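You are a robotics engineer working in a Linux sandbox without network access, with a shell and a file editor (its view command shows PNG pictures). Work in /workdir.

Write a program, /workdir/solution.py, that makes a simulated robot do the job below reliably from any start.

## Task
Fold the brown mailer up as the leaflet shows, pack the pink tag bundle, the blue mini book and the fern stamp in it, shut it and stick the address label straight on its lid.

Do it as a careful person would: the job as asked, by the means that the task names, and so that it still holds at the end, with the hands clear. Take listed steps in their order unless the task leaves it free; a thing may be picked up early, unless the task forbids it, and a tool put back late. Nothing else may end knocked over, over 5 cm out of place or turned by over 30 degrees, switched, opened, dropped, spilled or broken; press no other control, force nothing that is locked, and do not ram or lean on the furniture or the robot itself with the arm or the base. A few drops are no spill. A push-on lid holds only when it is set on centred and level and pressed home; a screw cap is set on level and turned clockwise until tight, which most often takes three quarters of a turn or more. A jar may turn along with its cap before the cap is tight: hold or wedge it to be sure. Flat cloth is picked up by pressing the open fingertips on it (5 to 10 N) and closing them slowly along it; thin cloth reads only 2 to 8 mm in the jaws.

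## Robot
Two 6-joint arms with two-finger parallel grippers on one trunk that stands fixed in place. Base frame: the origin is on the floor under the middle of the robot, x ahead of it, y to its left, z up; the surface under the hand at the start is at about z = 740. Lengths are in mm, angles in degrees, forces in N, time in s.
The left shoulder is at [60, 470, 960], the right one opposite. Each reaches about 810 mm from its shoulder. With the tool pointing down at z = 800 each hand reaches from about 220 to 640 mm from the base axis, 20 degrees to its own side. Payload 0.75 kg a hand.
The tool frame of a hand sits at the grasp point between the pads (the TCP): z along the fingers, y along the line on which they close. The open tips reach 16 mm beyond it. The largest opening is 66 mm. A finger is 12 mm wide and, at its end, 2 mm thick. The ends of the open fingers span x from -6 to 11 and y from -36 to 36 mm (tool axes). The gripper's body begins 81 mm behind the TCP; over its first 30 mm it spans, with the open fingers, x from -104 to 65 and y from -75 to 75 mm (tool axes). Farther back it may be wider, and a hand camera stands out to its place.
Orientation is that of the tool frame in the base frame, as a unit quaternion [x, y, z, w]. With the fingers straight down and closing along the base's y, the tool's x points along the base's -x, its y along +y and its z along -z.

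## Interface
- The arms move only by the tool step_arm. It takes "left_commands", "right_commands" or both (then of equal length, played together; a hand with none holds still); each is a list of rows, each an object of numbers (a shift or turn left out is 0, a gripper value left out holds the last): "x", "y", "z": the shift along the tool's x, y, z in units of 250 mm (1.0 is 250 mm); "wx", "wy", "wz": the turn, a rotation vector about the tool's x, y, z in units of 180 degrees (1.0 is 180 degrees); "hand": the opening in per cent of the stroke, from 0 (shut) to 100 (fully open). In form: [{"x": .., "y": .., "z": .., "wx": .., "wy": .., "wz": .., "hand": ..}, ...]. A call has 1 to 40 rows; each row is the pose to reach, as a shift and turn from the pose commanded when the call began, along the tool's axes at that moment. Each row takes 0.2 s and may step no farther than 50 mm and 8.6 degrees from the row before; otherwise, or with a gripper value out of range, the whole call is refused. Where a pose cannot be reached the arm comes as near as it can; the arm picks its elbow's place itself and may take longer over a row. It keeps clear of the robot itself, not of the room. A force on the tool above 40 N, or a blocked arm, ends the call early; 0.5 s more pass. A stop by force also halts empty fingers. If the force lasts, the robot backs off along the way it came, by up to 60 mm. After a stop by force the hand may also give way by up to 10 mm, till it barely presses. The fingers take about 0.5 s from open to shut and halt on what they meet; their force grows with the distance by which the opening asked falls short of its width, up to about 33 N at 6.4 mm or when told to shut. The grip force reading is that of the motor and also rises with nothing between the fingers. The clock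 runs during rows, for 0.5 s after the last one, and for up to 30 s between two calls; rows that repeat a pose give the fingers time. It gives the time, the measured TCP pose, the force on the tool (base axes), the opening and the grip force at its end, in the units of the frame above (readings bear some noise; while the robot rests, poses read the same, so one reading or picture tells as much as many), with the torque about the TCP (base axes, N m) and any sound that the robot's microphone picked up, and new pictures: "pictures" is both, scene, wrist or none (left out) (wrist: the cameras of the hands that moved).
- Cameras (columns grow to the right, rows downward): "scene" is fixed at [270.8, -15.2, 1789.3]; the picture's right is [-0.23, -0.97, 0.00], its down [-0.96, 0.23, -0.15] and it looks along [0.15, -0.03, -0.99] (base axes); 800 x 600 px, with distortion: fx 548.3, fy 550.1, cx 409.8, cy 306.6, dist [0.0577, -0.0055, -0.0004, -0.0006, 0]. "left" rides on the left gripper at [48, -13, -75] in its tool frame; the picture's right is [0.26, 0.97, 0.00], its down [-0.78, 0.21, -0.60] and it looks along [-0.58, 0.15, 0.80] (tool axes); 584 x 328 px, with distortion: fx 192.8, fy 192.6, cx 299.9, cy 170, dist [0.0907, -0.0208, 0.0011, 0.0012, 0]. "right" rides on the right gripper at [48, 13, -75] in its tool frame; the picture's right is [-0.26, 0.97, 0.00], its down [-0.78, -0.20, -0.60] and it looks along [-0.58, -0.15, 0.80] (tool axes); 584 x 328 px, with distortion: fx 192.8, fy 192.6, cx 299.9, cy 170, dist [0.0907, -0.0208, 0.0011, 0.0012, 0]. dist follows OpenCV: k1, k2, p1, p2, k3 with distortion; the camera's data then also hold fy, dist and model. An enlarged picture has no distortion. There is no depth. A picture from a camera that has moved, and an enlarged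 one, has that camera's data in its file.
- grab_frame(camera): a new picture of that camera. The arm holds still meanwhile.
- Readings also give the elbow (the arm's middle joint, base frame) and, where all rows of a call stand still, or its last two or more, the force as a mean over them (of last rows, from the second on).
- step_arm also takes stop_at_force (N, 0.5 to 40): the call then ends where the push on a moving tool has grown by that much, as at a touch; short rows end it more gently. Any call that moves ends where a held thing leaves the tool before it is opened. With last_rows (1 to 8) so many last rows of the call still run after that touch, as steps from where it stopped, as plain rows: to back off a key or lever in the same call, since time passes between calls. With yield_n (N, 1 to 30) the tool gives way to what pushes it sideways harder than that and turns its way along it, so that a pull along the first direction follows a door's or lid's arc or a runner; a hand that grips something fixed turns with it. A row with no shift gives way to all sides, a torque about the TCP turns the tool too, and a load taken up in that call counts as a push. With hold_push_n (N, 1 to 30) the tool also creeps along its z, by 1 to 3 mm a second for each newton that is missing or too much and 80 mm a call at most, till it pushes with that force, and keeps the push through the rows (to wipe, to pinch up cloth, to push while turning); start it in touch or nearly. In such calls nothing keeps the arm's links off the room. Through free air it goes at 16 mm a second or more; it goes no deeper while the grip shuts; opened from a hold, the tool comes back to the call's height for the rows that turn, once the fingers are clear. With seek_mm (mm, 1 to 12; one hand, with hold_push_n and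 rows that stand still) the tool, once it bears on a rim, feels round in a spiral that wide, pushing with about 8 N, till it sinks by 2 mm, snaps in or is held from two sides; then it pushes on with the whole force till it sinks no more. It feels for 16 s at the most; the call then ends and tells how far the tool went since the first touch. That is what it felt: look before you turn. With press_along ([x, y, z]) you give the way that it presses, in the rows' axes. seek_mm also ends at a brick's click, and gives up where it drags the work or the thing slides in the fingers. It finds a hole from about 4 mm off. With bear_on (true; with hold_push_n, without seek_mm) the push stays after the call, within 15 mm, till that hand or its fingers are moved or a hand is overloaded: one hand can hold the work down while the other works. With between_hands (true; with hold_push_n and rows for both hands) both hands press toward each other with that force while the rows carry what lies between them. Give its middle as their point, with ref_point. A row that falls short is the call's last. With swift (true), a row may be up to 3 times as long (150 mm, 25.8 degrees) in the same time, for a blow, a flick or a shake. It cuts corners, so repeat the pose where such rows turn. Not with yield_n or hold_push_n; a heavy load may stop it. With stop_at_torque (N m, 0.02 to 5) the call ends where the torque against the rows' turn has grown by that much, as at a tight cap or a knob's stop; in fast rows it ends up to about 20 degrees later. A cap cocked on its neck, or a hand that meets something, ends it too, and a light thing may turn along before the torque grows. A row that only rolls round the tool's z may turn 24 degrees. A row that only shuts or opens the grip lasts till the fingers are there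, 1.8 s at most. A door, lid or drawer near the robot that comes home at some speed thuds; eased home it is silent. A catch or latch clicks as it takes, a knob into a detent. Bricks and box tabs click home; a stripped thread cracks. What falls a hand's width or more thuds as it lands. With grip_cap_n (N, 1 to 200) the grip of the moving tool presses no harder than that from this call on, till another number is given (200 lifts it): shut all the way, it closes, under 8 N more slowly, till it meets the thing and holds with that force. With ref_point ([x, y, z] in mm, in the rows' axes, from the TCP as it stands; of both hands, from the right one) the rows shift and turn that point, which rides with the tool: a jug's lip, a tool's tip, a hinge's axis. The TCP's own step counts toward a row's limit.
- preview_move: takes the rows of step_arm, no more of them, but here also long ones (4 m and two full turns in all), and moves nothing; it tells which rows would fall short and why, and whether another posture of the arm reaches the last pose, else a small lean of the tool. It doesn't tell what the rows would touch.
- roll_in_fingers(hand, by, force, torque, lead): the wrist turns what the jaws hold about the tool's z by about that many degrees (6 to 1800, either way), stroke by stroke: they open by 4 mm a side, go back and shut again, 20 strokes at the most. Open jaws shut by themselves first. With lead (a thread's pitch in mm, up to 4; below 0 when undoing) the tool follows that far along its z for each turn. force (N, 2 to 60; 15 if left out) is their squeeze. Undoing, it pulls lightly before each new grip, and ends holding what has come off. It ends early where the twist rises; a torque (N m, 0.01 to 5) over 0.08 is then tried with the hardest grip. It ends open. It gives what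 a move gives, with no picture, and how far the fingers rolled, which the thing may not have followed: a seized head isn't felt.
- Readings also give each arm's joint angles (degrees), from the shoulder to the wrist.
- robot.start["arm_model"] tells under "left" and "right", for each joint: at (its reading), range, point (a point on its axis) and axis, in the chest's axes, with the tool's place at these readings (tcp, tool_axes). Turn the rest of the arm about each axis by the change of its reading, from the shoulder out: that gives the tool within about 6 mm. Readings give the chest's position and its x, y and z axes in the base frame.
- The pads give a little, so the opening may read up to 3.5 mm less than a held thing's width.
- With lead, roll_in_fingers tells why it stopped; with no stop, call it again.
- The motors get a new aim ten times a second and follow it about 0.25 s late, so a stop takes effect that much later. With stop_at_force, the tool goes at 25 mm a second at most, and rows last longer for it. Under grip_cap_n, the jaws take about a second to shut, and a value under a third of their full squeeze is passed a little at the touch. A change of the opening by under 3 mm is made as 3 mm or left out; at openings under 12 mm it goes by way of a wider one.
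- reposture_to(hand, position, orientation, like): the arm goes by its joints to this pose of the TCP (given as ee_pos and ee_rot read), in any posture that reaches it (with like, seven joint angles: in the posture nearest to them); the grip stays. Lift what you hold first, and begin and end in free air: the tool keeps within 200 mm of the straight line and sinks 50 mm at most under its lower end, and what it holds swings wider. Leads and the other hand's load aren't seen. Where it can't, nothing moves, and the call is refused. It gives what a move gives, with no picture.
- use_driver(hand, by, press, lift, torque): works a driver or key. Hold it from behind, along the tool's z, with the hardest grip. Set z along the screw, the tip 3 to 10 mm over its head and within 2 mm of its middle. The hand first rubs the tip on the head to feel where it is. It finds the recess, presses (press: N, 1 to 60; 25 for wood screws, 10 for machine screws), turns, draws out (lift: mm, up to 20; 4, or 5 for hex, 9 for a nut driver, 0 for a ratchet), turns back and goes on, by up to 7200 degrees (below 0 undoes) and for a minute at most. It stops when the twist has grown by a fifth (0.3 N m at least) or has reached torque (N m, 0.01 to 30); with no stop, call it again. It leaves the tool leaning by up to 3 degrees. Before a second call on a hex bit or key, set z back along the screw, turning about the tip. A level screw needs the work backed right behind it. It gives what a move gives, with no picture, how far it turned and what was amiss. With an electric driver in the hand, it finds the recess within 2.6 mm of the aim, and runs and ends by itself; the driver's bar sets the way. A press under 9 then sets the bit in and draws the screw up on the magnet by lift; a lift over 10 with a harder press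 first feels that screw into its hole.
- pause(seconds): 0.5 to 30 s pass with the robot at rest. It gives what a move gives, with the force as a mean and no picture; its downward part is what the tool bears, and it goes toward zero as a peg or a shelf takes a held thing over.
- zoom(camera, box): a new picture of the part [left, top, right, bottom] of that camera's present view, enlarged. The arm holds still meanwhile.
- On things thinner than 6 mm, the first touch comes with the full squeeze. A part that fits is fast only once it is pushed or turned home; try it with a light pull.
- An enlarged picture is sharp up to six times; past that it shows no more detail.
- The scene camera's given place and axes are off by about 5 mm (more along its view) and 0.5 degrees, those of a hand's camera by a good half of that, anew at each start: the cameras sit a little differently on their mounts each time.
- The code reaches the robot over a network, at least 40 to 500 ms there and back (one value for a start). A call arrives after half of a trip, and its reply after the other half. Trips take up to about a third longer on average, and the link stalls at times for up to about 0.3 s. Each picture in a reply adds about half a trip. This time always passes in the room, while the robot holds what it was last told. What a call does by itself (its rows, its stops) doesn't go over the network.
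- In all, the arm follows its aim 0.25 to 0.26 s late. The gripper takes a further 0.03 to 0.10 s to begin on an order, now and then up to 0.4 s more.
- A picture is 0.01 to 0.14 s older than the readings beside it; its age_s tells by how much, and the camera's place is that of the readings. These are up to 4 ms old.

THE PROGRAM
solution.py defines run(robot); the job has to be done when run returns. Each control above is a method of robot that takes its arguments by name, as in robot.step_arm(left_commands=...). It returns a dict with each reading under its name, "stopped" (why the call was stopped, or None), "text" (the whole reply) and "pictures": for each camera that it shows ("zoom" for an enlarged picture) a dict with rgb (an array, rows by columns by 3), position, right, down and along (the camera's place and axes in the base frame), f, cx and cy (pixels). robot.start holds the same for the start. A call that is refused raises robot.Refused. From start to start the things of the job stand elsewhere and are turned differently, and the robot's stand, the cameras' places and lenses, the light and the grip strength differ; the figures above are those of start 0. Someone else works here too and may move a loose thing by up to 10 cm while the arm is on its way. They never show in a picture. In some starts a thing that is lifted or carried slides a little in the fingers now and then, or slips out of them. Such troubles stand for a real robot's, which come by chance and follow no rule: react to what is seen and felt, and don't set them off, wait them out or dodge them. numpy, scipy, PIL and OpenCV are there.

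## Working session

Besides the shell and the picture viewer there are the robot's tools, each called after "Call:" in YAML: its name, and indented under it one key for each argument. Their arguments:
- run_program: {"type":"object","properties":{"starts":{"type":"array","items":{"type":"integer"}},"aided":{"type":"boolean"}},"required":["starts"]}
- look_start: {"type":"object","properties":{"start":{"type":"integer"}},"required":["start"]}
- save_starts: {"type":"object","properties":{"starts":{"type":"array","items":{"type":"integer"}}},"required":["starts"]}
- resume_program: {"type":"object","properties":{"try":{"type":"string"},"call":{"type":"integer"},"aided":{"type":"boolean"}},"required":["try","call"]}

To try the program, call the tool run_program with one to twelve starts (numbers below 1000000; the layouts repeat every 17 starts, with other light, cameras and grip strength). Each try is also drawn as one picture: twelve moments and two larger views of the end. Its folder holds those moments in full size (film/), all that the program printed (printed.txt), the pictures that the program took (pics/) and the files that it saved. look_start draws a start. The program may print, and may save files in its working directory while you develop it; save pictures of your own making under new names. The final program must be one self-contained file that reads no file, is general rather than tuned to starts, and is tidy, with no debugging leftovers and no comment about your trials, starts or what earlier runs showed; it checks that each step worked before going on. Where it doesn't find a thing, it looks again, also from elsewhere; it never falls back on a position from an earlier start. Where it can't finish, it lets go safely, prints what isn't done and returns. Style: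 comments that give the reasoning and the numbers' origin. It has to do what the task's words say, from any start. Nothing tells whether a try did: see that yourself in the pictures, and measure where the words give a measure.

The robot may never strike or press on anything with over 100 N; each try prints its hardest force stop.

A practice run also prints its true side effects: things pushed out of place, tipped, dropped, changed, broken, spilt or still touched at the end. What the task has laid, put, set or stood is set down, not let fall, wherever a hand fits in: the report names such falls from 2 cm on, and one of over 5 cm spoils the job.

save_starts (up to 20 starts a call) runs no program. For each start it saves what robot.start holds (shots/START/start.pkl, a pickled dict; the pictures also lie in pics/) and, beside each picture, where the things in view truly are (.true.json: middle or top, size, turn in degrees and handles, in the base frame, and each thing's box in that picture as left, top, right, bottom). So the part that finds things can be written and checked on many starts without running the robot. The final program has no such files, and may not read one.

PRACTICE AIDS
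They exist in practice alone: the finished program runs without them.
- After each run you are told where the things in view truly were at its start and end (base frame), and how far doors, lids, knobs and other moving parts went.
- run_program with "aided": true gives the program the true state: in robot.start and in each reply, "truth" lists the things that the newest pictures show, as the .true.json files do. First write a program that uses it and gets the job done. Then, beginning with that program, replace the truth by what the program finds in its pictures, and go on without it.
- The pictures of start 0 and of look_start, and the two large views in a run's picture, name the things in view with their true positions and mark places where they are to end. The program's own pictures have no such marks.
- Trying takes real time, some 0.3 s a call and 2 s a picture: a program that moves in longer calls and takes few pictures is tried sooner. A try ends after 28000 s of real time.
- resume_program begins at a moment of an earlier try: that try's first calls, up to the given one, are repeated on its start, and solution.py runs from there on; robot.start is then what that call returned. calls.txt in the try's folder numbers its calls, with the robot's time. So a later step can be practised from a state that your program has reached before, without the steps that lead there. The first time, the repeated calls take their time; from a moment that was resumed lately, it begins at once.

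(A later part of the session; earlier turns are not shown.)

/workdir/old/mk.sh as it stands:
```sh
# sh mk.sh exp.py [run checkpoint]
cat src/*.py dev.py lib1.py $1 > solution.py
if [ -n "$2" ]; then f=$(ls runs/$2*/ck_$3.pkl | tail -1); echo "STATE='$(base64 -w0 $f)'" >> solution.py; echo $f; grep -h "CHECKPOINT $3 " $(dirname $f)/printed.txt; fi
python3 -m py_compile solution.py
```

Call:
run_program:
  starts: [0,2,4,6,7,9,11,13]
  aided: true

```text
start 0: the program ran to its end; ended at 426 s after 304 calls; force stops 6, the hardest at 63 N; side effects: none; picture: runs/051_start0/film.png
truly, at the start (base frame, mm): brown mailer middle [313.0, -26.0, 741.0], turned -113.0 degrees; pink tag bundle middle [476.0, 286.0, 748.0], turned -85.0 degrees; brown mailer inside top [317.0, -27.0, 743.0], turned -113.0 degrees; blue mini book middle [567.0, 329.0, 748.0], turned -153.0 degrees; fern stamp middle [393.0, 274.0, 748.0], turned 42.0 degrees; address label middle [495.0, -374.0, 815.0], turned -71.0 degrees; brown mailer left inner wall middle [394.0, 167.0, 741.0], turned to 0.0 degrees (shut 90.0, open 0.0); brown mailer left wall top middle [379.0, 131.0, 741.0], turned to 0.0 degrees (shut 90.0, open 0.0); brown mailer right back ear middle [357.0, -172.0, 741.0], turned to 0.0 degrees (shut 90.0, open 0.0); brown mailer right outer wall middle [263.0, -146.0, 741.0], turned to 0.0 degrees (shut 90.0, open 0.0); brown mailer back wall middle [404.0, -64.0, 741.0], turned to -0.0 degrees (shut 90.0, open 0.0); brown mailer right wall top middle [248.0, -182.0, 741.0], turned to 0.0 degrees (shut 90.0, open 0.0); brown mailer left outer wall middle [363.0, 94.0, 741.0], turned to 0.0 degrees (shut 90.0, open 0.0); brown mailer right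 inner wall middle [233.0, -219.0, 741.0], turned to 0.0 degrees (shut 90.0, open 0.0); brown mailer right lid wing middle [451.0, -202.0, 741.0], turned to 0.0 degrees (shut 90.0, open 0.0); brown mailer right front ear middle [179.0, -97.0, 741.0], turned to -0.0 degrees (shut 90.0, open 0.0)
truly, at the end (base frame, mm): brown mailer middle [390.0, -18.0, 741.0], turned -88.0 degrees; pink tag bundle middle [476.0, 286.0, 748.0], turned -85.0 degrees; brown mailer inside top [394.0, -18.0, 743.0], turned -88.0 degrees; blue mini book middle [567.0, 329.0, 748.0], turned -153.0 degrees; fern stamp middle [393.0, 274.0, 748.0], turned 42.0 degrees; address label middle [495.0, -374.0, 815.0], turned -71.0 degrees; brown mailer right inner wall middle [396.0, -227.0, 742.0], turned to -0.0 degrees (shut 90.0, open 0.0); brown mailer left inner wall middle [384.0, 191.0, 742.0], turned to 0.0 degrees (shut 90.0, open 0.0); brown mailer right wall top middle [395.0, -188.0, 741.0], turned to 0.0 degrees (shut 90.0, open 0.0); brown mailer left wall top middle [385.0, 152.0, 742.0], turned to 0.0 degrees (shut 90.0, open 0.0); label feeder middle [531.0, -362.0, 777.0], turned -71.0 degrees; brown mailer right front ear middle [297.0, -138.0, 742.0], turned to 0.0 degrees (shut 90.0, open 0.0); brown mailer right outer wall middle [394.0, -148.0, 741.0], turned to -0.0 degrees (shut 90.0, open 0.0); brown mailer left outer wall middle [387.0, 112.0, 742.0], turned to 0.0 degrees (shut 90.0, open 0.0); brown mailer left front ear middle [290.0, 97.0, 742.0], turned to 0.0 degrees (shut 90.0, open 0.0); brown mailer left back ear middle [484.0, 102.0, 742.0], turned to 0.0 degrees (shut 90.0, open 0.0)
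truly, parts that move: brown mailer left inner wall turns from 90 (shut) to 0 (open) degrees: 0 at the start, 0 to 0 on the way, 0 at the end; brown mailer left wall top turns from 90 (shut) to 0 (open) degrees: 0 at the start, 0 to 0 on the way, 0 at the end; brown mailer right back ear turns from 90 (shut) to 0 (open) degrees: 0 at the start, 0 to 0 on the way, 0 at the end; brown mailer right outer wall turns from 90 (shut) to 0 (open) degrees: 0 at the start, 0 to 0.1 on the way, -0 at the end; brown mailer back wall turns from 90 (shut) to 0 (open) degrees: -0 at the start, -0 to 0.4 on the way, 0 at the end; brown mailer right wall top turns from 90 (shut) to 0 (open) degrees: 0 at the start, 0 to 0 on the way, 0 at the end; brown mailer left outer wall turns from 90 (shut) to 0 (open) degrees: 0 at the start, 0 to 0.1 on the way, 0 at the end; brown mailer right inner wall turns from 90 (shut) to 0 (open) degrees: 0 at the start, 0 to 0 on the way, -0 at the end

start 2: the program ran to its end; ended at 457 s after 286 calls; force stops 0; side effects: none; picture: runs/051_start2/film.png
truly, at the start (base frame, mm): brown mailer middle [288.0, 17.0, 741.0], turned -87.0 degrees; pink tag bundle middle [434.0, 333.0, 748.0], turned -90.0 degrees; brown mailer inside top [292.0, 17.0, 743.0], turned -87.0 degrees; blue mini book middle [545.0, 329.0, 748.0], turned 68.0 degrees; fern stamp middle [336.0, 392.0, 748.0], turned -90.0 degrees; address label middle [378.0, -333.0, 815.0], turned -109.0 degrees; brown mailer right outer wall middle [295.0, -113.0, 741.0], turned to 0.0 degrees (shut 90.0, open 0.0); brown mailer front wall middle [191.0, 11.0, 741.0], turned to 0.0 degrees (shut 90.0, open 0.0); brown mailer back wall middle [386.0,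 22.0, 741.0], turned to -0.0 degrees (shut 90.0, open 0.0); brown mailer right front ear middle [198.0, -106.0, 741.0], turned to -0.0 degrees (shut 90.0, open 0.0); brown mailer right back ear middle [391.0, -96.0, 741.0], turned to 0.0 degrees (shut 90.0, open 0.0); brown mailer right wall top middle [297.0, -153.0, 741.0], turned to 0.0 degrees (shut 90.0, open 0.0); brown mailer left outer wall middle [281.0, 146.0, 741.0], turned to 0.0 degrees (shut 90.0, open 0.0); brown mailer right inner wall middle [299.0, -192.0, 741.0], turned to 0.0 degrees (shut 90.0, open 0.0); brown mailer left front ear middle [185.0, 129.0, 741.0], turned to -0.0 degrees (shut 90.0, open 0.0); brown mailer left back ear middle [379.0, 139.0, 741.0], turned to 0.0 degrees (shut 90.0, open 0.0)
truly, at the end (base frame, mm): brown mailer middle [369.0, -17.0, 742.0], turned -84.0 degrees; pink tag bundle middle [434.0, 333.0, 748.0], turned -90.0 degrees; brown mailer inside top [373.0, -17.0, 743.0], turned -84.0 degrees; blue mini book middle [545.0, 329.0, 748.0], turned 68.0 degrees; fern stamp middle [336.0, 392.0, 748.0], turned -90.0 degrees; address label middle [378.0, -333.0, 815.0], turned -109.0 degrees; label feeder middle [414.0, -345.0, 777.0], turned -109.0 degrees; brown mailer left inner wall middle [346.0, 191.0, 742.0], turned to -0.0 degrees (shut 90.0, open 0.0); brown mailer right inner wall middle [392.0, -225.0, 742.0], turned to -0.0 degrees (shut 90.0, open 0.0); brown mailer left wall top middle [351.0, 151.0, 742.0], turned to -0.0 degrees (shut 90.0, open 0.0); brown mailer right wall top middle [387.0, -186.0, 742.0], turned to -0.0 degrees (shut 90.0, open 0.0); brown mailer left outer wall middle [355.0, 112.0, 742.0], turned to 0.0 degrees (shut 90.0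, open 0.0); brown mailer right front ear middle [286.0, -145.0, 742.0], turned to 0.1 degrees (shut 90.0, open 0.0); brown mailer right outer wall middle [383.0, -147.0, 742.0], turned to 0.0 degrees (shut 90.0, open 0.0); brown mailer left front ear middle [260.0, 89.0, 742.0], turned to 0.2 degrees (shut 90.0, open 0.0); brown mailer left back ear middle [452.0, 110.0, 742.0], turned to 0.0 degrees (shut 90.0, open 0.0)
truly, parts that move: brown mailer right outer wall turns from 90 (shut) to 0 (open) degrees: 0 at the start, 0 to 1.3 on the way, 0 at the end; brown mailer front wall turns from 90 (shut) to 0 (open) degrees: 0 at the start, 0 to 10.3 on the way, -0 at the end; brown mailer back wall turns from 90 (shut) to 0 (open) degrees: -0 at the start, -0 to 10.3 on the way, 0 at the end; brown mailer right front ear turns from 90 (shut) to 0 (open) degrees: -0 at the start, -0 to 0.2 on the way, 0.1 at the end; brown mailer right back ear turns from 90 (shut) to 0 (open) degrees: 0 at the start, 0 to 0 on the way, 0 at the end; brown mailer right wall top turns from 90 (shut) to 0 (open) degrees: 0 at the start, -0.1 to 0 on the way, -0 at the end; brown mailer left outer wall turns from 90 (shut) to 0 (open) degrees: 0 at the start, 0 to 1.6 on the way, 0 at the end; brown mailer right inner wall turns from 90 (shut) to 0 (open) degrees: 0 at the start, -0.1 to 0 on the way, -0 at the end

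start 4: the program ran to its end; ended at 447 s after 302 calls; force stops 6, the hardest at 58 N; side effects: none; picture: runs/051_start4/film.png
truly, at the start (base frame, mm): brown mailer middle [301.0, -63.0, 741.0], turned -77.0 degrees; pink tag bundle middle [423.0, 306.0, 748.0], turned -69.0 degrees; brown mailer inside top [305.0, -62.0, 743.0], turned -77.0 degrees; blue mini book middle [547.0, 287.0, 748.0], turned 21.0 degrees; fern stamp middle [307.0, 278.0, 748.0], turned -53.0 degrees; address label middle [362.0, -446.0, 815.0], turned -112.0 degrees; brown mailer left back ear middle [368.0, 74.0, 741.0], turned to 0.0 degrees (shut 90.0, open 0.0); brown mailer left lid wing middle [465.0, 88.0, 741.0], turned to 0.0 degrees (shut 90.0, open 0.0); brown mailer left inner wall middle [253.0, 141.0, 741.0], turned to 0.0 degrees (shut 90.0, open 0.0); brown mailer back wall middle [397.0, -40.0, 741.0], turned to -0.0 degrees (shut 90.0, open 0.0); brown mailer left wall top middle [262.0, 103.0, 741.0], turned to 0.0 degrees (shut 90.0, open 0.0); brown mailer right outer wall middle [331.0, -189.0, 741.0], turned to 0.0 degrees (shut 90.0, open 0.0); brown mailer right back ear middle [422.0, -155.0, 741.0], turned to 0.0 degrees (shut 90.0, open 0.0); brown mailer left outer wall middle [271.0, 64.0, 741.0], turned to 0.0 degrees (shut 90.0, open 0.0); brown mailer right wall top middle [340.0, -228.0, 741.0], turned to 0.0 degrees (shut 90.0, open 0.0); brown mailer front wall middle [206.0, -85.0, 741.0], turned to 0.0 degrees (shut 90.0, open 0.0)
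truly, at the end (base frame, mm): brown mailer middle [379.0, -14.0, 742.0], turned -86.0 degrees; pink tag bundle middle [423.0, 306.0, 748.0], turned -69.0 degrees; brown mailer inside top [383.0, -13.0, 743.0], turned -86.0 degrees; blue mini book middle [547.0, 287.0, 748.0], turned 21.0 degrees; fern stamp middle [307.0, 278.0, 748.0], turned -53.0 degrees; address label middle [362.0, -446.0, 815.0], turned -112.0 degrees; label feeder middle [398.0, -460.0, 777.0], turned -112.0 degrees; brown mailer left inner wall middle [364.0, 195.0, 742.0], turned to 0.0 degrees (shut 90.0, open 0.0); brown mailer right inner wall middle [394.0, -222.0, 742.0], turned to -0.0 degrees (shut 90.0, open 0.0); brown mailer left wall top middle [367.0, 156.0, 741.0], turned to 0.0 degrees (shut 90.0, open 0.0); brown mailer right wall top middle [391.0, -183.0, 742.0], turned to 0.0 degrees (shut 90.0, open 0.0); brown mailer left outer wall middle [370.0, 116.0, 742.0], turned to -0.0 degrees (shut 90.0, open 0.0); brown mailer right front ear middle [291.0, -138.0, 742.0], turned to 0.0 degrees (shut 90.0, open 0.0); brown mailer right outer wall middle [388.0, -143.0, 742.0], turned to 0.0 degrees (shut 90.0, open 0.0); brown mailer left front ear middle [274.0, 97.0, 742.0], turned to 0.0 degrees (shut 90.0, open 0.0); brown mailer left back ear middle [467.0, 110.0, 742.0], turned to 0.0 degrees (shut 90.0, open 0.0)
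truly, parts that move: brown mailer left back ear turns from 90 (shut) to 0 (open) degrees: 0 at the start, 0 to 0 on the way, 0 at the end; brown mailer left lid wing turns from 90 (shut) to 0 (open) degrees: 0 at the start, 0 to 0 on the way, 0 at the end; brown mailer left inner wall turns from 90 (shut) to 0 (open) degrees: 0 at the start, 0 to 0 on the way, 0 at the end; brown mailer back wall turns from 90 (shut) to 0 (open) degrees: -0 at the start, -0 to -0 on the way, -0 at the end; brown mailer left wall top turns from 90 (shut) to 0 (open) degrees: 0 at the start, 0 to 0 on the way, 0 at the end; brown mailer right outer wall turns from 90 (shut) to 0 (open) degrees: 0 at the start, 0 to 0 on the way, 0 at the end; brown mailer right back ear turns from 90 (shut) to 0 (open) degrees: 0 at the start, 0 to 0 on the way, 0 at the end; brown mailer left outer wall turns from 90 (shut) to 0 (open) degrees: 0 at the start, 0 to 0 on the way, -0 at the end

start 6: the program ran to its end; ended at 435 s after 290 calls; force stops 2, the hardest at 63 N; side effects: none; picture: runs/051_start6/film.png
truly, at the start (base frame, mm): brown mailer middle [317.0, 68.0, 741.0], turned -85.0 degrees; pink tag bundle middle [465.0, 350.0, 748.0], turned -93.0 degrees; brown mailer inside top [321.0, 69.0, 743.0], turned -85.0 degrees; blue mini book middle [562.0, 365.0, 748.0], turned -102.0 degrees; fern stamp middle [355.0, 401.0, 748.0], turned 43.0 degrees; address label middle [463.0, -277.0, 815.0], turned -118.0 degrees; brown mailer right outer wall middle [329.0, -61.0, 741.0], turned to 0.0 degrees (shut 90.0, open 0.0); brown mailer right front ear middle [231.0, -57.0, 741.0], turned to -0.0 degrees (shut 90.0, open 0.0); brown mailer right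 wall top middle [332.0, -101.0, 741.0], turned to 0.0 degrees (shut 90.0, open 0.0); brown mailer front wall middle [220.0, 60.0, 741.0], turned to 0.0 degrees (shut 90.0, open 0.0); brown mailer right inner wall middle [336.0, -140.0, 741.0], turned to 0.0 degrees (shut 90.0, open 0.0); brown mailer right back ear middle [424.0, -41.0, 741.0], turned to 0.0 degrees (shut 90.0, open 0.0); brown mailer back wall middle [415.0, 77.0, 741.0], turned to -0.0 degrees (shut 90.0, open 0.0); brown mailer left front ear middle [211.0, 177.0, 741.0], turned to -0.0 degrees (shut 90.0, open 0.0); brown mailer left outer wall middle [306.0, 198.0, 741.0], turned to 0.0 degrees (shut 90.0, open 0.0); brown mailer left inner wall middle [299.0, 277.0, 741.0], turned to 0.0 degrees (shut 90.0, open 0.0)
truly, at the end (base frame, mm): brown mailer middle [384.0, 31.0, 742.0], turned -86.0 degrees; pink tag bundle middle [465.0, 350.0, 748.0], turned -93.0 degrees; brown mailer inside top [388.0, 31.0, 743.0], turned -86.0 degrees; blue mini book middle [562.0, 365.0, 748.0], turned -102.0 degrees; fern stamp middle [355.0, 401.0, 748.0], turned 43.0 degrees; address label middle [463.0, -277.0, 815.0], turned -118.0 degrees; brown mailer left inner wall middle [370.0, 239.0, 742.0], turned to -0.0 degrees (shut 90.0, open 0.0); label feeder middle [496.0, -295.0, 777.0], turned -118.0 degrees; brown mailer right inner wall middle [399.0, -178.0, 742.0], turned to -0.0 degrees (shut 90.0, open 0.0); brown mailer left wall top middle [373.0, 200.0, 742.0], turned to -0.1 degrees (shut 90.0, open 0.0); brown mailer right wall top middle [396.0, -139.0, 742.0], turned to -0.0 degrees (shut 90.0, open 0.0); brown mailer left outer wall middle [376.0, 160.0, 742.0], turned to 0.1 degrees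 (shut 90.0, open 0.0); brown mailer right front ear middle [296.0, -93.0, 742.0], turned to 0.1 degrees (shut 90.0, open 0.0); brown mailer left front ear middle [280.0, 141.0, 742.0], turned to 0.2 degrees (shut 90.0, open 0.0); brown mailer right outer wall middle [393.0, -99.0, 742.0], turned to 0.0 degrees (shut 90.0, open 0.0); brown mailer left back ear middle [473.0, 155.0, 742.0], turned to 0.0 degrees (shut 90.0, open 0.0)
truly, parts that move: brown mailer right outer wall turns from 90 (shut) to 0 (open) degrees: 0 at the start, 0 to 1.3 on the way, 0 at the end; brown mailer right front ear turns from 90 (shut) to 0 (open) degrees: -0 at the start, -0 to 0.2 on the way, 0.1 at the end; brown mailer right wall top turns from 90 (shut) to 0 (open) degrees: 0 at the start, -0.1 to 0 on the way, -0 at the end; brown mailer front wall turns from 90 (shut) to 0 (open) degrees: 0 at the start, 0 to 10.1 on the way, 0.3 at the end; brown mailer right inner wall turns from 90 (shut) to 0 (open) degrees: 0 at the start, -0.1 to 0 on the way, -0 at the end; brown mailer right back ear turns from 90 (shut) to 0 (open) degrees: 0 at the start, 0 to 0 on the way, 0 at the end; brown mailer back wall turns from 90 (shut) to 0 (open) degrees: -0 at the start, -0 to 10.5 on the way, -0 at the end; brown mailer left front ear turns from 90 (shut) to 0 (open) degrees: -0 at the start, -0 to 0.2 on the way, 0.2 at the end

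start 7: the program ran to its end; ended at 454 s after 319 calls; force stops 6, the hardest at 63 N; side effects: none; picture: runs/051_start7/film.png
truly, at the start (base frame, mm): brown mailer middle [311.0, -17.0, 741.0], turned -67.0 degrees; pink tag bundle middle [466.0, 357.0, 748.0], turned -101.0 degrees; brown mailer inside top [314.0, -15.0, 743.0], turned -67.0 degrees; blue mini book middle [568.0, 340.0, 748.0], turned -75.0 degrees; fern stamp middle [354.0, 334.0, 748.0], turned -9.0 degrees; address label middle [494.0, -429.0, 815.0], turned -53.0 degrees; brown mailer right outer wall middle [360.0, -137.0, 741.0], turned to 0.0 degrees (shut 90.0, open 0.0); brown mailer right wall top middle [376.0, -173.0, 741.0], turned to 0.0 degrees (shut 90.0, open 0.0); brown mailer right front ear middle [266.0, -162.0, 741.0], turned to -0.0 degrees (shut 90.0, open 0.0); brown mailer right back ear middle [445.0, -88.0, 741.0], turned to 0.0 degrees (shut 90.0, open 0.0); brown mailer front wall middle [220.0, -54.0, 741.0], turned to 0.0 degrees (shut 90.0, open 0.0); brown mailer back wall middle [401.0, 21.0, 741.0], turned to -0.0 degrees (shut 90.0, open 0.0); brown mailer right inner wall middle [391.0, -210.0, 741.0], turned to 0.0 degrees (shut 90.0, open 0.0); brown mailer left lid wing middle [448.0, 159.0, 741.0], turned to 0.0 degrees (shut 90.0, open 0.0); brown mailer left back ear middle [355.0, 129.0, 741.0], turned to 0.0 degrees (shut 90.0, open 0.0); brown mailer right lid wing middle [532.0, -43.0, 741.0], turned to 0.0 degrees (shut 90.0, open 0.0)
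truly, at the end (base frame, mm): brown mailer middle [393.0, -1.0, 741.0], turned -86.0 degrees; pink tag bundle middle [466.0, 357.0, 748.0], turned -101.0 degrees; brown mailer inside top [397.0, -1.0, 743.0], turned -86.0 degrees; blue mini book middle [568.0, 340.0, 748.0], turned -75.0 degrees; fern stamp middle [354.0, 334.0, 748.0], turned -9.0 degrees; address label middle [494.0, -429.0, 815.0], turned -53.0 degrees; brown mailer left inner wall middle [379.0, 208.0, 741.0], turned to -0.0 degrees (shut 90.0, open 0.0); brown mailer right inner wall middle [406.0, -210.0, 741.0], turned to -0.0 degrees (shut 90.0, open 0.0); brown mailer left wall top middle [382.0, 169.0, 741.0], turned to 0.0 degrees (shut 90.0, open 0.0); brown mailer right wall top middle [404.0, -170.0, 741.0], turned to 0.0 degrees (shut 90.0, open 0.0); brown mailer right front ear middle [304.0, -124.0, 742.0], turned to 0.0 degrees (shut 90.0, open 0.0); brown mailer left outer wall middle [384.0, 129.0, 741.0], turned to -0.0 degrees (shut 90.0, open 0.0); label feeder middle [525.0, -406.0, 777.0], turned -53.0 degrees; brown mailer left front ear middle [289.0, 110.0, 742.0], turned to 0.0 degrees (shut 90.0, open 0.0); brown mailer right outer wall middle [401.0, -131.0, 741.0], turned to -0.0 degrees (shut 90.0, open 0.0); brown mailer left back ear middle [482.0, 123.0, 742.0], turned to 0.0 degrees (shut 90.0, open 0.0)
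truly, parts that move: brown mailer right outer wall turns from 90 (shut) to 0 (open) degrees: 0 at the start, 0 to 0.1 on the way, -0 at the end; brown mailer right wall top turns from 90 (shut) to 0 (open) degrees: 0 at the start, 0 to 0 on the way, 0 at the end; brown mailer right front ear turns from 90 (shut) to 0 (open) degrees: -0 at the start, -0 to -0 on the way, 0 at the end; brown mailer right back ear turns from 90 (shut) to 0 (open) degrees: 0 at the start, 0 to 0 on the way, 0 at the end; brown mailer front wall turns from 90 (shut) to 0 (open) degrees: 0 at the start, 0 to 3 on the way, 0.1 at the end; brown mailer back wall turns from 90 (shut) to 0 (open) degrees: -0 at the start, -0 to 0.6 on the way, -0 at the end; brown mailer right inner wall turns from 90 (shut) to 0 (open) degrees: 0 at the start, 0 to 0 on the way, -0 at the end; brown mailer left lid wing turns from 90 (shut) to 0 (open) degrees: 0 at the start, 0 to 0 on the way, 0 at the end

start 9: the program ran to its end; ended at 551 s after 273 calls; force stops 0; side effects: none; picture: runs/051_start9/film.png
truly, at the start (base frame, mm): brown mailer middle [366.0, -118.0, 741.0], turned -114.0 degrees; pink tag bundle middle [452.0, 308.0, 748.0], turned 137.0 degrees; brown mailer inside top [369.0, -120.0, 743.0], turned -114.0 degrees; blue mini book middle [579.0, 289.0, 748.0], turned 81.0 degrees; fern stamp middle [362.0, 216.0, 748.0], turned 84.0 degrees; address label middle [424.0, -454.0, 815.0], turned -60.0 degrees; brown mailer left inner wall middle [450.0, 73.0, 741.0], turned to 0.0 degrees (shut 90.0, open 0.0); brown mailer left wall top middle [434.0, 37.0, 741.0], turned to 0.0 degrees (shut 90.0, open 0.0); brown mailer left front ear middle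 [324.0, 28.0, 741.0], turned to -0.0 degrees (shut 90.0, open 0.0); brown mailer left outer wall middle [418.0, 1.0, 741.0], turned to 0.0 degrees (shut 90.0, open 0.0); brown mailer front wall middle [276.0, -79.0, 741.0], turned to 0.0 degrees (shut 90.0, open 0.0); brown mailer left back ear middle [501.0, -50.0, 741.0], turned to 0.0 degrees (shut 90.0, open 0.0); brown mailer right front ear middle [230.0, -187.0, 741.0], turned to -0.0 degrees (shut 90.0, open 0.0); brown mailer right outer wall middle [313.0, -237.0, 741.0], turned to 0.0 degrees (shut 90.0, open 0.0); brown mailer right wall top middle [297.0, -274.0, 741.0], turned to 0.0 degrees (shut 90.0, open 0.0); brown mailer back wall middle [455.0, -158.0, 741.0], turned to -0.0 degrees (shut 90.0, open 0.0)
truly, at the end (base frame, mm): brown mailer middle [405.0, -98.0, 742.0], turned -79.0 degrees; pink tag bundle middle [452.0, 308.0, 748.0], turned 137.0 degrees; brown mailer inside top [409.0, -98.0, 743.0], turned -79.0 degrees; blue mini book middle [579.0, 289.0, 748.0], turned 81.0 degrees; fern stamp middle [362.0, 216.0, 748.0], turned 84.0 degrees; address label middle [424.0, -454.0, 815.0], turned -60.0 degrees; label feeder middle [457.0, -435.0, 777.0], turned -60.0 degrees; brown mailer right inner wall middle [446.0, -304.0, 742.0], turned to -0.0 degrees (shut 90.0, open 0.0); brown mailer right front ear middle [333.0, -233.0, 742.0], turned to 0.0 degrees (shut 90.0, open 0.0); brown mailer right wall top middle [438.0, -265.0, 742.0], turned to -0.1 degrees (shut 90.0, open 0.0); brown mailer left inner wall middle [365.0, 107.0, 742.0], turned to 0.0 degrees (shut 90.0, open 0.0); brown mailer right outer wall middle [431.0, -226.0, 742.0], turned to 0.1 degrees (shut 90.0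, open 0.0); brown mailer left wall top middle [373.0, 68.0, 742.0], turned to -0.1 degrees (shut 90.0, open 0.0); brown mailer left outer wall middle [380.0, 29.0, 742.0], turned to 0.0 degrees (shut 90.0, open 0.0); brown mailer front wall middle [310.0, -117.0, 742.0], turned to -0.0 degrees (shut 90.0, open 0.0); brown mailer right back ear middle [523.0, -195.0, 742.0], turned to 0.0 degrees (shut 90.0, open 0.0)
truly, parts that move: brown mailer left inner wall turns from 90 (shut) to 0 (open) degrees: 0 at the start, -0.1 to 0.1 on the way, 0 at the end; brown mailer left wall top turns from 90 (shut) to 0 (open) degrees: 0 at the start, -0.2 to 0 on the way, -0.1 at the end; brown mailer left front ear turns from 90 (shut) to 0 (open) degrees: -0 at the start, -0 to 0.3 on the way, 0.1 at the end; brown mailer left outer wall turns from 90 (shut) to 0 (open) degrees: 0 at the start, 0 to 2.3 on the way, 0 at the end; brown mailer front wall turns from 90 (shut) to 0 (open) degrees: 0 at the start, -0.4 to 9.5 on the way, -0 at the end; brown mailer left back ear turns from 90 (shut) to 0 (open) degrees: 0 at the start, 0 to 0.5 on the way, 0.5 at the end; brown mailer right front ear turns from 90 (shut) to 0 (open) degrees: -0 at the start, -0 to 0.1 on the way, 0 at the end; brown mailer right outer wall turns from 90 (shut) to 0 (open) degrees: 0 at the start, 0 to 0.1 on the way, 0.1 at the end

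start 11: the program ran to its end; ended at 398 s after 265 calls; force stops 0; side effects: none; picture: runs/051_start11/film.png
truly, at the start (base frame, mm): brown mailer middle [289.0, -8.0, 741.0], turned -91.0 degrees; pink tag bundle middle [397.0, 358.0, 748.0], turned -95.0 degrees; brown mailer inside top [293.0, -8.0, 743.0], turned -91.0 degrees; blue mini book middle [518.0, 405.0, 748.0], turned 115.0 degrees; fern stamp middle [317.0, 384.0, 748.0], turned 22.0 degrees; address label middle [415.0, -287.0, 815.0], turned -93.0 degrees; brown mailer left inner wall middle [291.0, 202.0, 741.0], turned to 0.0 degrees (shut 90.0, open 0.0); brown mailer left wall top middle [290.0, 162.0, 741.0], turned to 0.0 degrees (shut 90.0, open 0.0); brown mailer front wall middle [191.0, -7.0, 741.0], turned to 0.0 degrees (shut 90.0, open 0.0); brown mailer back wall middle [387.0, -9.0, 741.0], turned to -0.0 degrees (shut 90.0, open 0.0); brown mailer right outer wall middle [287.0, -138.0, 741.0], turned to 0.0 degrees (shut 90.0, open 0.0); brown mailer left outer wall middle [290.0, 122.0, 741.0], turned to 0.0 degrees (shut 90.0, open 0.0); brown mailer right front ear middle [191.0, -124.0, 741.0], turned to -0.0 degrees (shut 90.0, open 0.0); brown mailer right back ear middle [384.0, -126.0, 741.0], turned to 0.0 degrees (shut 90.0, open 0.0); brown mailer left front ear middle [193.0, 111.0, 741.0], turned to -0.0 degrees (shut 90.0, open 0.0); brown mailer left back ear middle [386.0, 109.0, 741.0], turned to 0.0 degrees (shut 90.0, open 0.0)
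truly, at the end (base frame, mm): brown mailer middle [394.0, 24.0, 742.0], turned -84.0 degrees; pink tag bundle middle [397.0, 358.0, 748.0], turned -95.0 degrees; brown mailer inside top [398.0, 24.0, 743.0], turned -84.0 degrees; blue mini book middle [518.0, 405.0, 748.0], turned 115.0 degrees; fern stamp middle [317.0, 384.0, 748.0], turned 22.0 degrees; address label middle [415.0, -287.0, 815.0], turned -93.0 degrees; label feeder middle [453.0, -289.0, 777.0], turned -93.0 degrees; brown mailer left inner wall middle [374.0, 232.0, 742.0], turned to -0.1 degrees (shut 90.0, open 0.0); brown mailer right inner wall middle [415.0, -184.0, 742.0], turned to -0.0 degrees (shut 90.0, open 0.0); brown mailer left wall top middle [378.0, 193.0, 742.0], turned to -0.1 degrees (shut 90.0, open 0.0); brown mailer right wall top middle [411.0, -145.0, 742.0], turned to -0.1 degrees (shut 90.0, open 0.0); brown mailer right front ear middle [310.0, -103.0, 742.0], turned to 0.1 degrees (shut 90.0, open 0.0); brown mailer left outer wall middle [382.0, 153.0, 742.0], turned to 0.1 degrees (shut 90.0, open 0.0); brown mailer left front ear middle [287.0, 131.0, 742.0], turned to 0.1 degrees (shut 90.0, open 0.0); brown mailer right outer wall middle [407.0, -105.0, 742.0], turned to 0.1 degrees (shut 90.0, open 0.0); brown mailer left back ear middle [479.0, 151.0, 742.0], turned to 0.0 degrees (shut 90.0, open 0.0)
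truly, parts that move: brown mailer left inner wall turns from 90 (shut) to 0 (open) degrees: 0 at the start, -0.1 to 0 on the way, -0.1 at the end; brown mailer left wall top turns from 90 (shut) to 0 (open) degrees: 0 at the start, -0.2 to 0 on the way, -0.1 at the end; brown mailer front wall turns from 90 (shut) to 0 (open) degrees: 0 at the start, -0.2 to 11.6 on the way, 0.5 at the end; brown mailer back wall turns from 90 (shut) to 0 (open) degrees: -0 at the start, -0 to 11 on the way, -0 at the end; brown mailer right outer wall turns from 90 (shut) to 0 (open) degrees: 0 at the start, 0 to 1.4 on the way, 0.1 at the end; brown mailer left outer wall turns from 90 (shut) to 0 (open) degrees: 0 at the start, 0 to 1.8 on the way, 0.1 at the end; brown mailer right front ear turns from 90 (shut) to 0 (open) degrees: -0 at the start, -0 to 0.1 on the way, 0.1 at the end; brown mailer right back ear turns from 90 (shut) to 0 (open) degrees: 0 at the start, 0 to 0.1 on the way, 0.1 at the end

start 13: the program ran to its end; ended at 426 s after 274 calls; force stops 0; side effects: none; picture: runs/051_start13/film.png
truly, at the start (base frame, mm): brown mailer middle [314.0, -12.0, 741.0], turned -112.0 degrees; pink tag bundle middle [476.0, 329.0, 748.0], turned -91.0 degrees; brown mailer inside top [317.0, -13.0, 743.0], turned -112.0 degrees; blue mini book middle [547.0, 353.0, 748.0], turned -86.0 degrees; fern stamp middle [371.0, 286.0, 748.0], turned -13.0 degrees; address label middle [408.0, -386.0, 815.0], turned -73.0 degrees; brown mailer right outer wall middle [265.0, -132.0, 741.0], turned to 0.0 degrees (shut 90.0, open 0.0); brown mailer right front ear middle [180.0, -85.0, 741.0], turned to -0.0 degrees (shut 90.0, open 0.0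); brown mailer left inner wall middle [392.0, 182.0, 741.0], turned to 0.0 degrees (shut 90.0, open 0.0); brown mailer right wall top middle [250.0, -169.0, 741.0], turned to 0.0 degrees (shut 90.0, open 0.0); brown mailer front wall middle [223.0, 25.0, 741.0], turned to 0.0 degrees (shut 90.0, open 0.0); brown mailer right back ear middle [360.0, -157.0, 741.0], turned to 0.0 degrees (shut 90.0, open 0.0); brown mailer back wall middle [405.0, -48.0, 741.0], turned to -0.0 degrees (shut 90.0, open 0.0); brown mailer left wall top middle [377.0, 146.0, 741.0], turned to 0.0 degrees (shut 90.0, open 0.0); brown mailer right inner wall middle [236.0, -205.0, 741.0], turned to 0.0 degrees (shut 90.0, open 0.0); brown mailer left outer wall middle [362.0, 109.0, 741.0], turned to 0.0 degrees (shut 90.0, open 0.0)
truly, at the end (base frame, mm): brown mailer middle [382.0, -33.0, 742.0], turned -84.0 degrees; pink tag bundle middle [476.0, 329.0, 748.0], turned -91.0 degrees; brown mailer inside top [386.0, -33.0, 743.0], turned -84.0 degrees; blue mini book middle [547.0, 353.0, 748.0], turned -86.0 degrees; fern stamp middle [371.0, 286.0, 748.0], turned -13.0 degrees; address label middle [408.0, -386.0, 815.0], turned -73.0 degrees; label feeder middle [445.0, -375.0, 777.0], turned -73.0 degrees; brown mailer left inner wall middle [361.0, 175.0, 742.0], turned to -0.2 degrees (shut 90.0, open 0.0); brown mailer right inner wall middle [403.0, -241.0, 742.0], turned to 0.1 degrees (shut 90.0, open 0.0); brown mailer right wall top middle [399.0, -202.0, 742.0], turned to -0.0 degrees (shut 90.0, open 0.0); brown mailer left wall top middle [365.0, 136.0, 742.0], turned to -0.2 degrees (shut 90.0, open 0.0); brown mailer right front ear middle [297.0, -160.0, 742.0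], turned to 0.3 degrees (shut 90.0, open 0.0); brown mailer right outer wall middle [395.0, -162.0, 742.0], turned to 0.0 degrees (shut 90.0, open 0.0); brown mailer left outer wall middle [369.0, 96.0, 742.0], turned to 0.2 degrees (shut 90.0, open 0.0); brown mailer left front ear middle [274.0, 74.0, 742.0], turned to 0.1 degrees (shut 90.0, open 0.0); brown mailer left back ear middle [466.0, 94.0, 742.0], turned to 0.1 degrees (shut 90.0, open 0.0)
truly, parts that move: brown mailer right outer wall turns from 90 (shut) to 0 (open) degrees: 0 at the start, 0 to 0.1 on the way, 0 at the end; brown mailer right front ear turns from 90 (shut) to 0 (open) degrees: -0 at the start, -0 to 0.3 on the way, 0.3 at the end; brown mailer left inner wall turns from 90 (shut) to 0 (open) degrees: 0 at the start, -0.2 to 0 on the way, -0.2 at the end; brown mailer right wall top turns from 90 (shut) to 0 (open) degrees: 0 at the start, -0.1 to 0 on the way, -0 at the end; brown mailer front wall turns from 90 (shut) to 0 (open) degrees: 0 at the start, -0.5 to 9.5 on the way, -0.5 at the end; brown mailer right back ear turns from 90 (shut) to 0 (open) degrees: 0 at the start, 0 to 0 on the way, 0 at the end; brown mailer back wall turns from 90 (shut) to 0 (open) degrees: -0 at the start, -0 to 11.9 on the way, 0.2 at the end; brown mailer left wall top turns from 90 (shut) to 0 (open) degrees: 0 at the start, -0.2 to 0 on the way, -0.2 at the end
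```

```bash
cd /workdir; ls; ls runs 2>/dev/null | tail -30; wc -l src/*; cat p.sh; cat mk.sh
```

```text
__pycache__
dev.py
ed.py
g.py
k.py
lib1.py
mk.sh
mock.py
old
p.sh
pics
q.sh
runs
shots
solution.py
src
start0
t1.py
t2.py
t3.py
t4.py
t5.py
t6.py
t7.py
t8.py
t9.py
util.py
v.py
view
x1.py
039_start16
040_start16
041_start16
042_start16
043_start16
044_start16
045_start16
046_start16
047_start16
048_start0
048_start11
048_start9
049_start0
049_start11
049_start4
049_start9
050_start0
050_start11
050_start2
050_start4
050_start7
050_start9
051_start0
051_start11
051_start13
051_start2
051_start4
051_start6
051_start7
051_start9
   54 src/a_base.py
  178 src/b_model.py
   63 src/c_view.py
  265 src/d_arm.py
  143 src/e_fit.py
   72 src/f_survey.py
  251 src/h_bench.py
  382 src/i_fold.py
  255 src/j_pack.py
 1663 total
d=$(ls -d runs/${1}* | tail -1); echo $d; grep -v '^$' $d/printed.txt | cut -c1-${2:-260}
# sh mk.sh [extra.py|-] [run call]
cat src/*.py dev.py > solution.py
if [ -n "$1" ] && [ "$1" != - ]; then cat $1 >> solution.py; fi
if [ -n "$2" ]; then f=$(ls runs/$2*/ck_$(printf %04d $3).pkl | tail -1); echo "STATE='$(base64 -w0 $f)'" >> solution.py; echo $f; fi
python3 -m py_compile solution.py
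```

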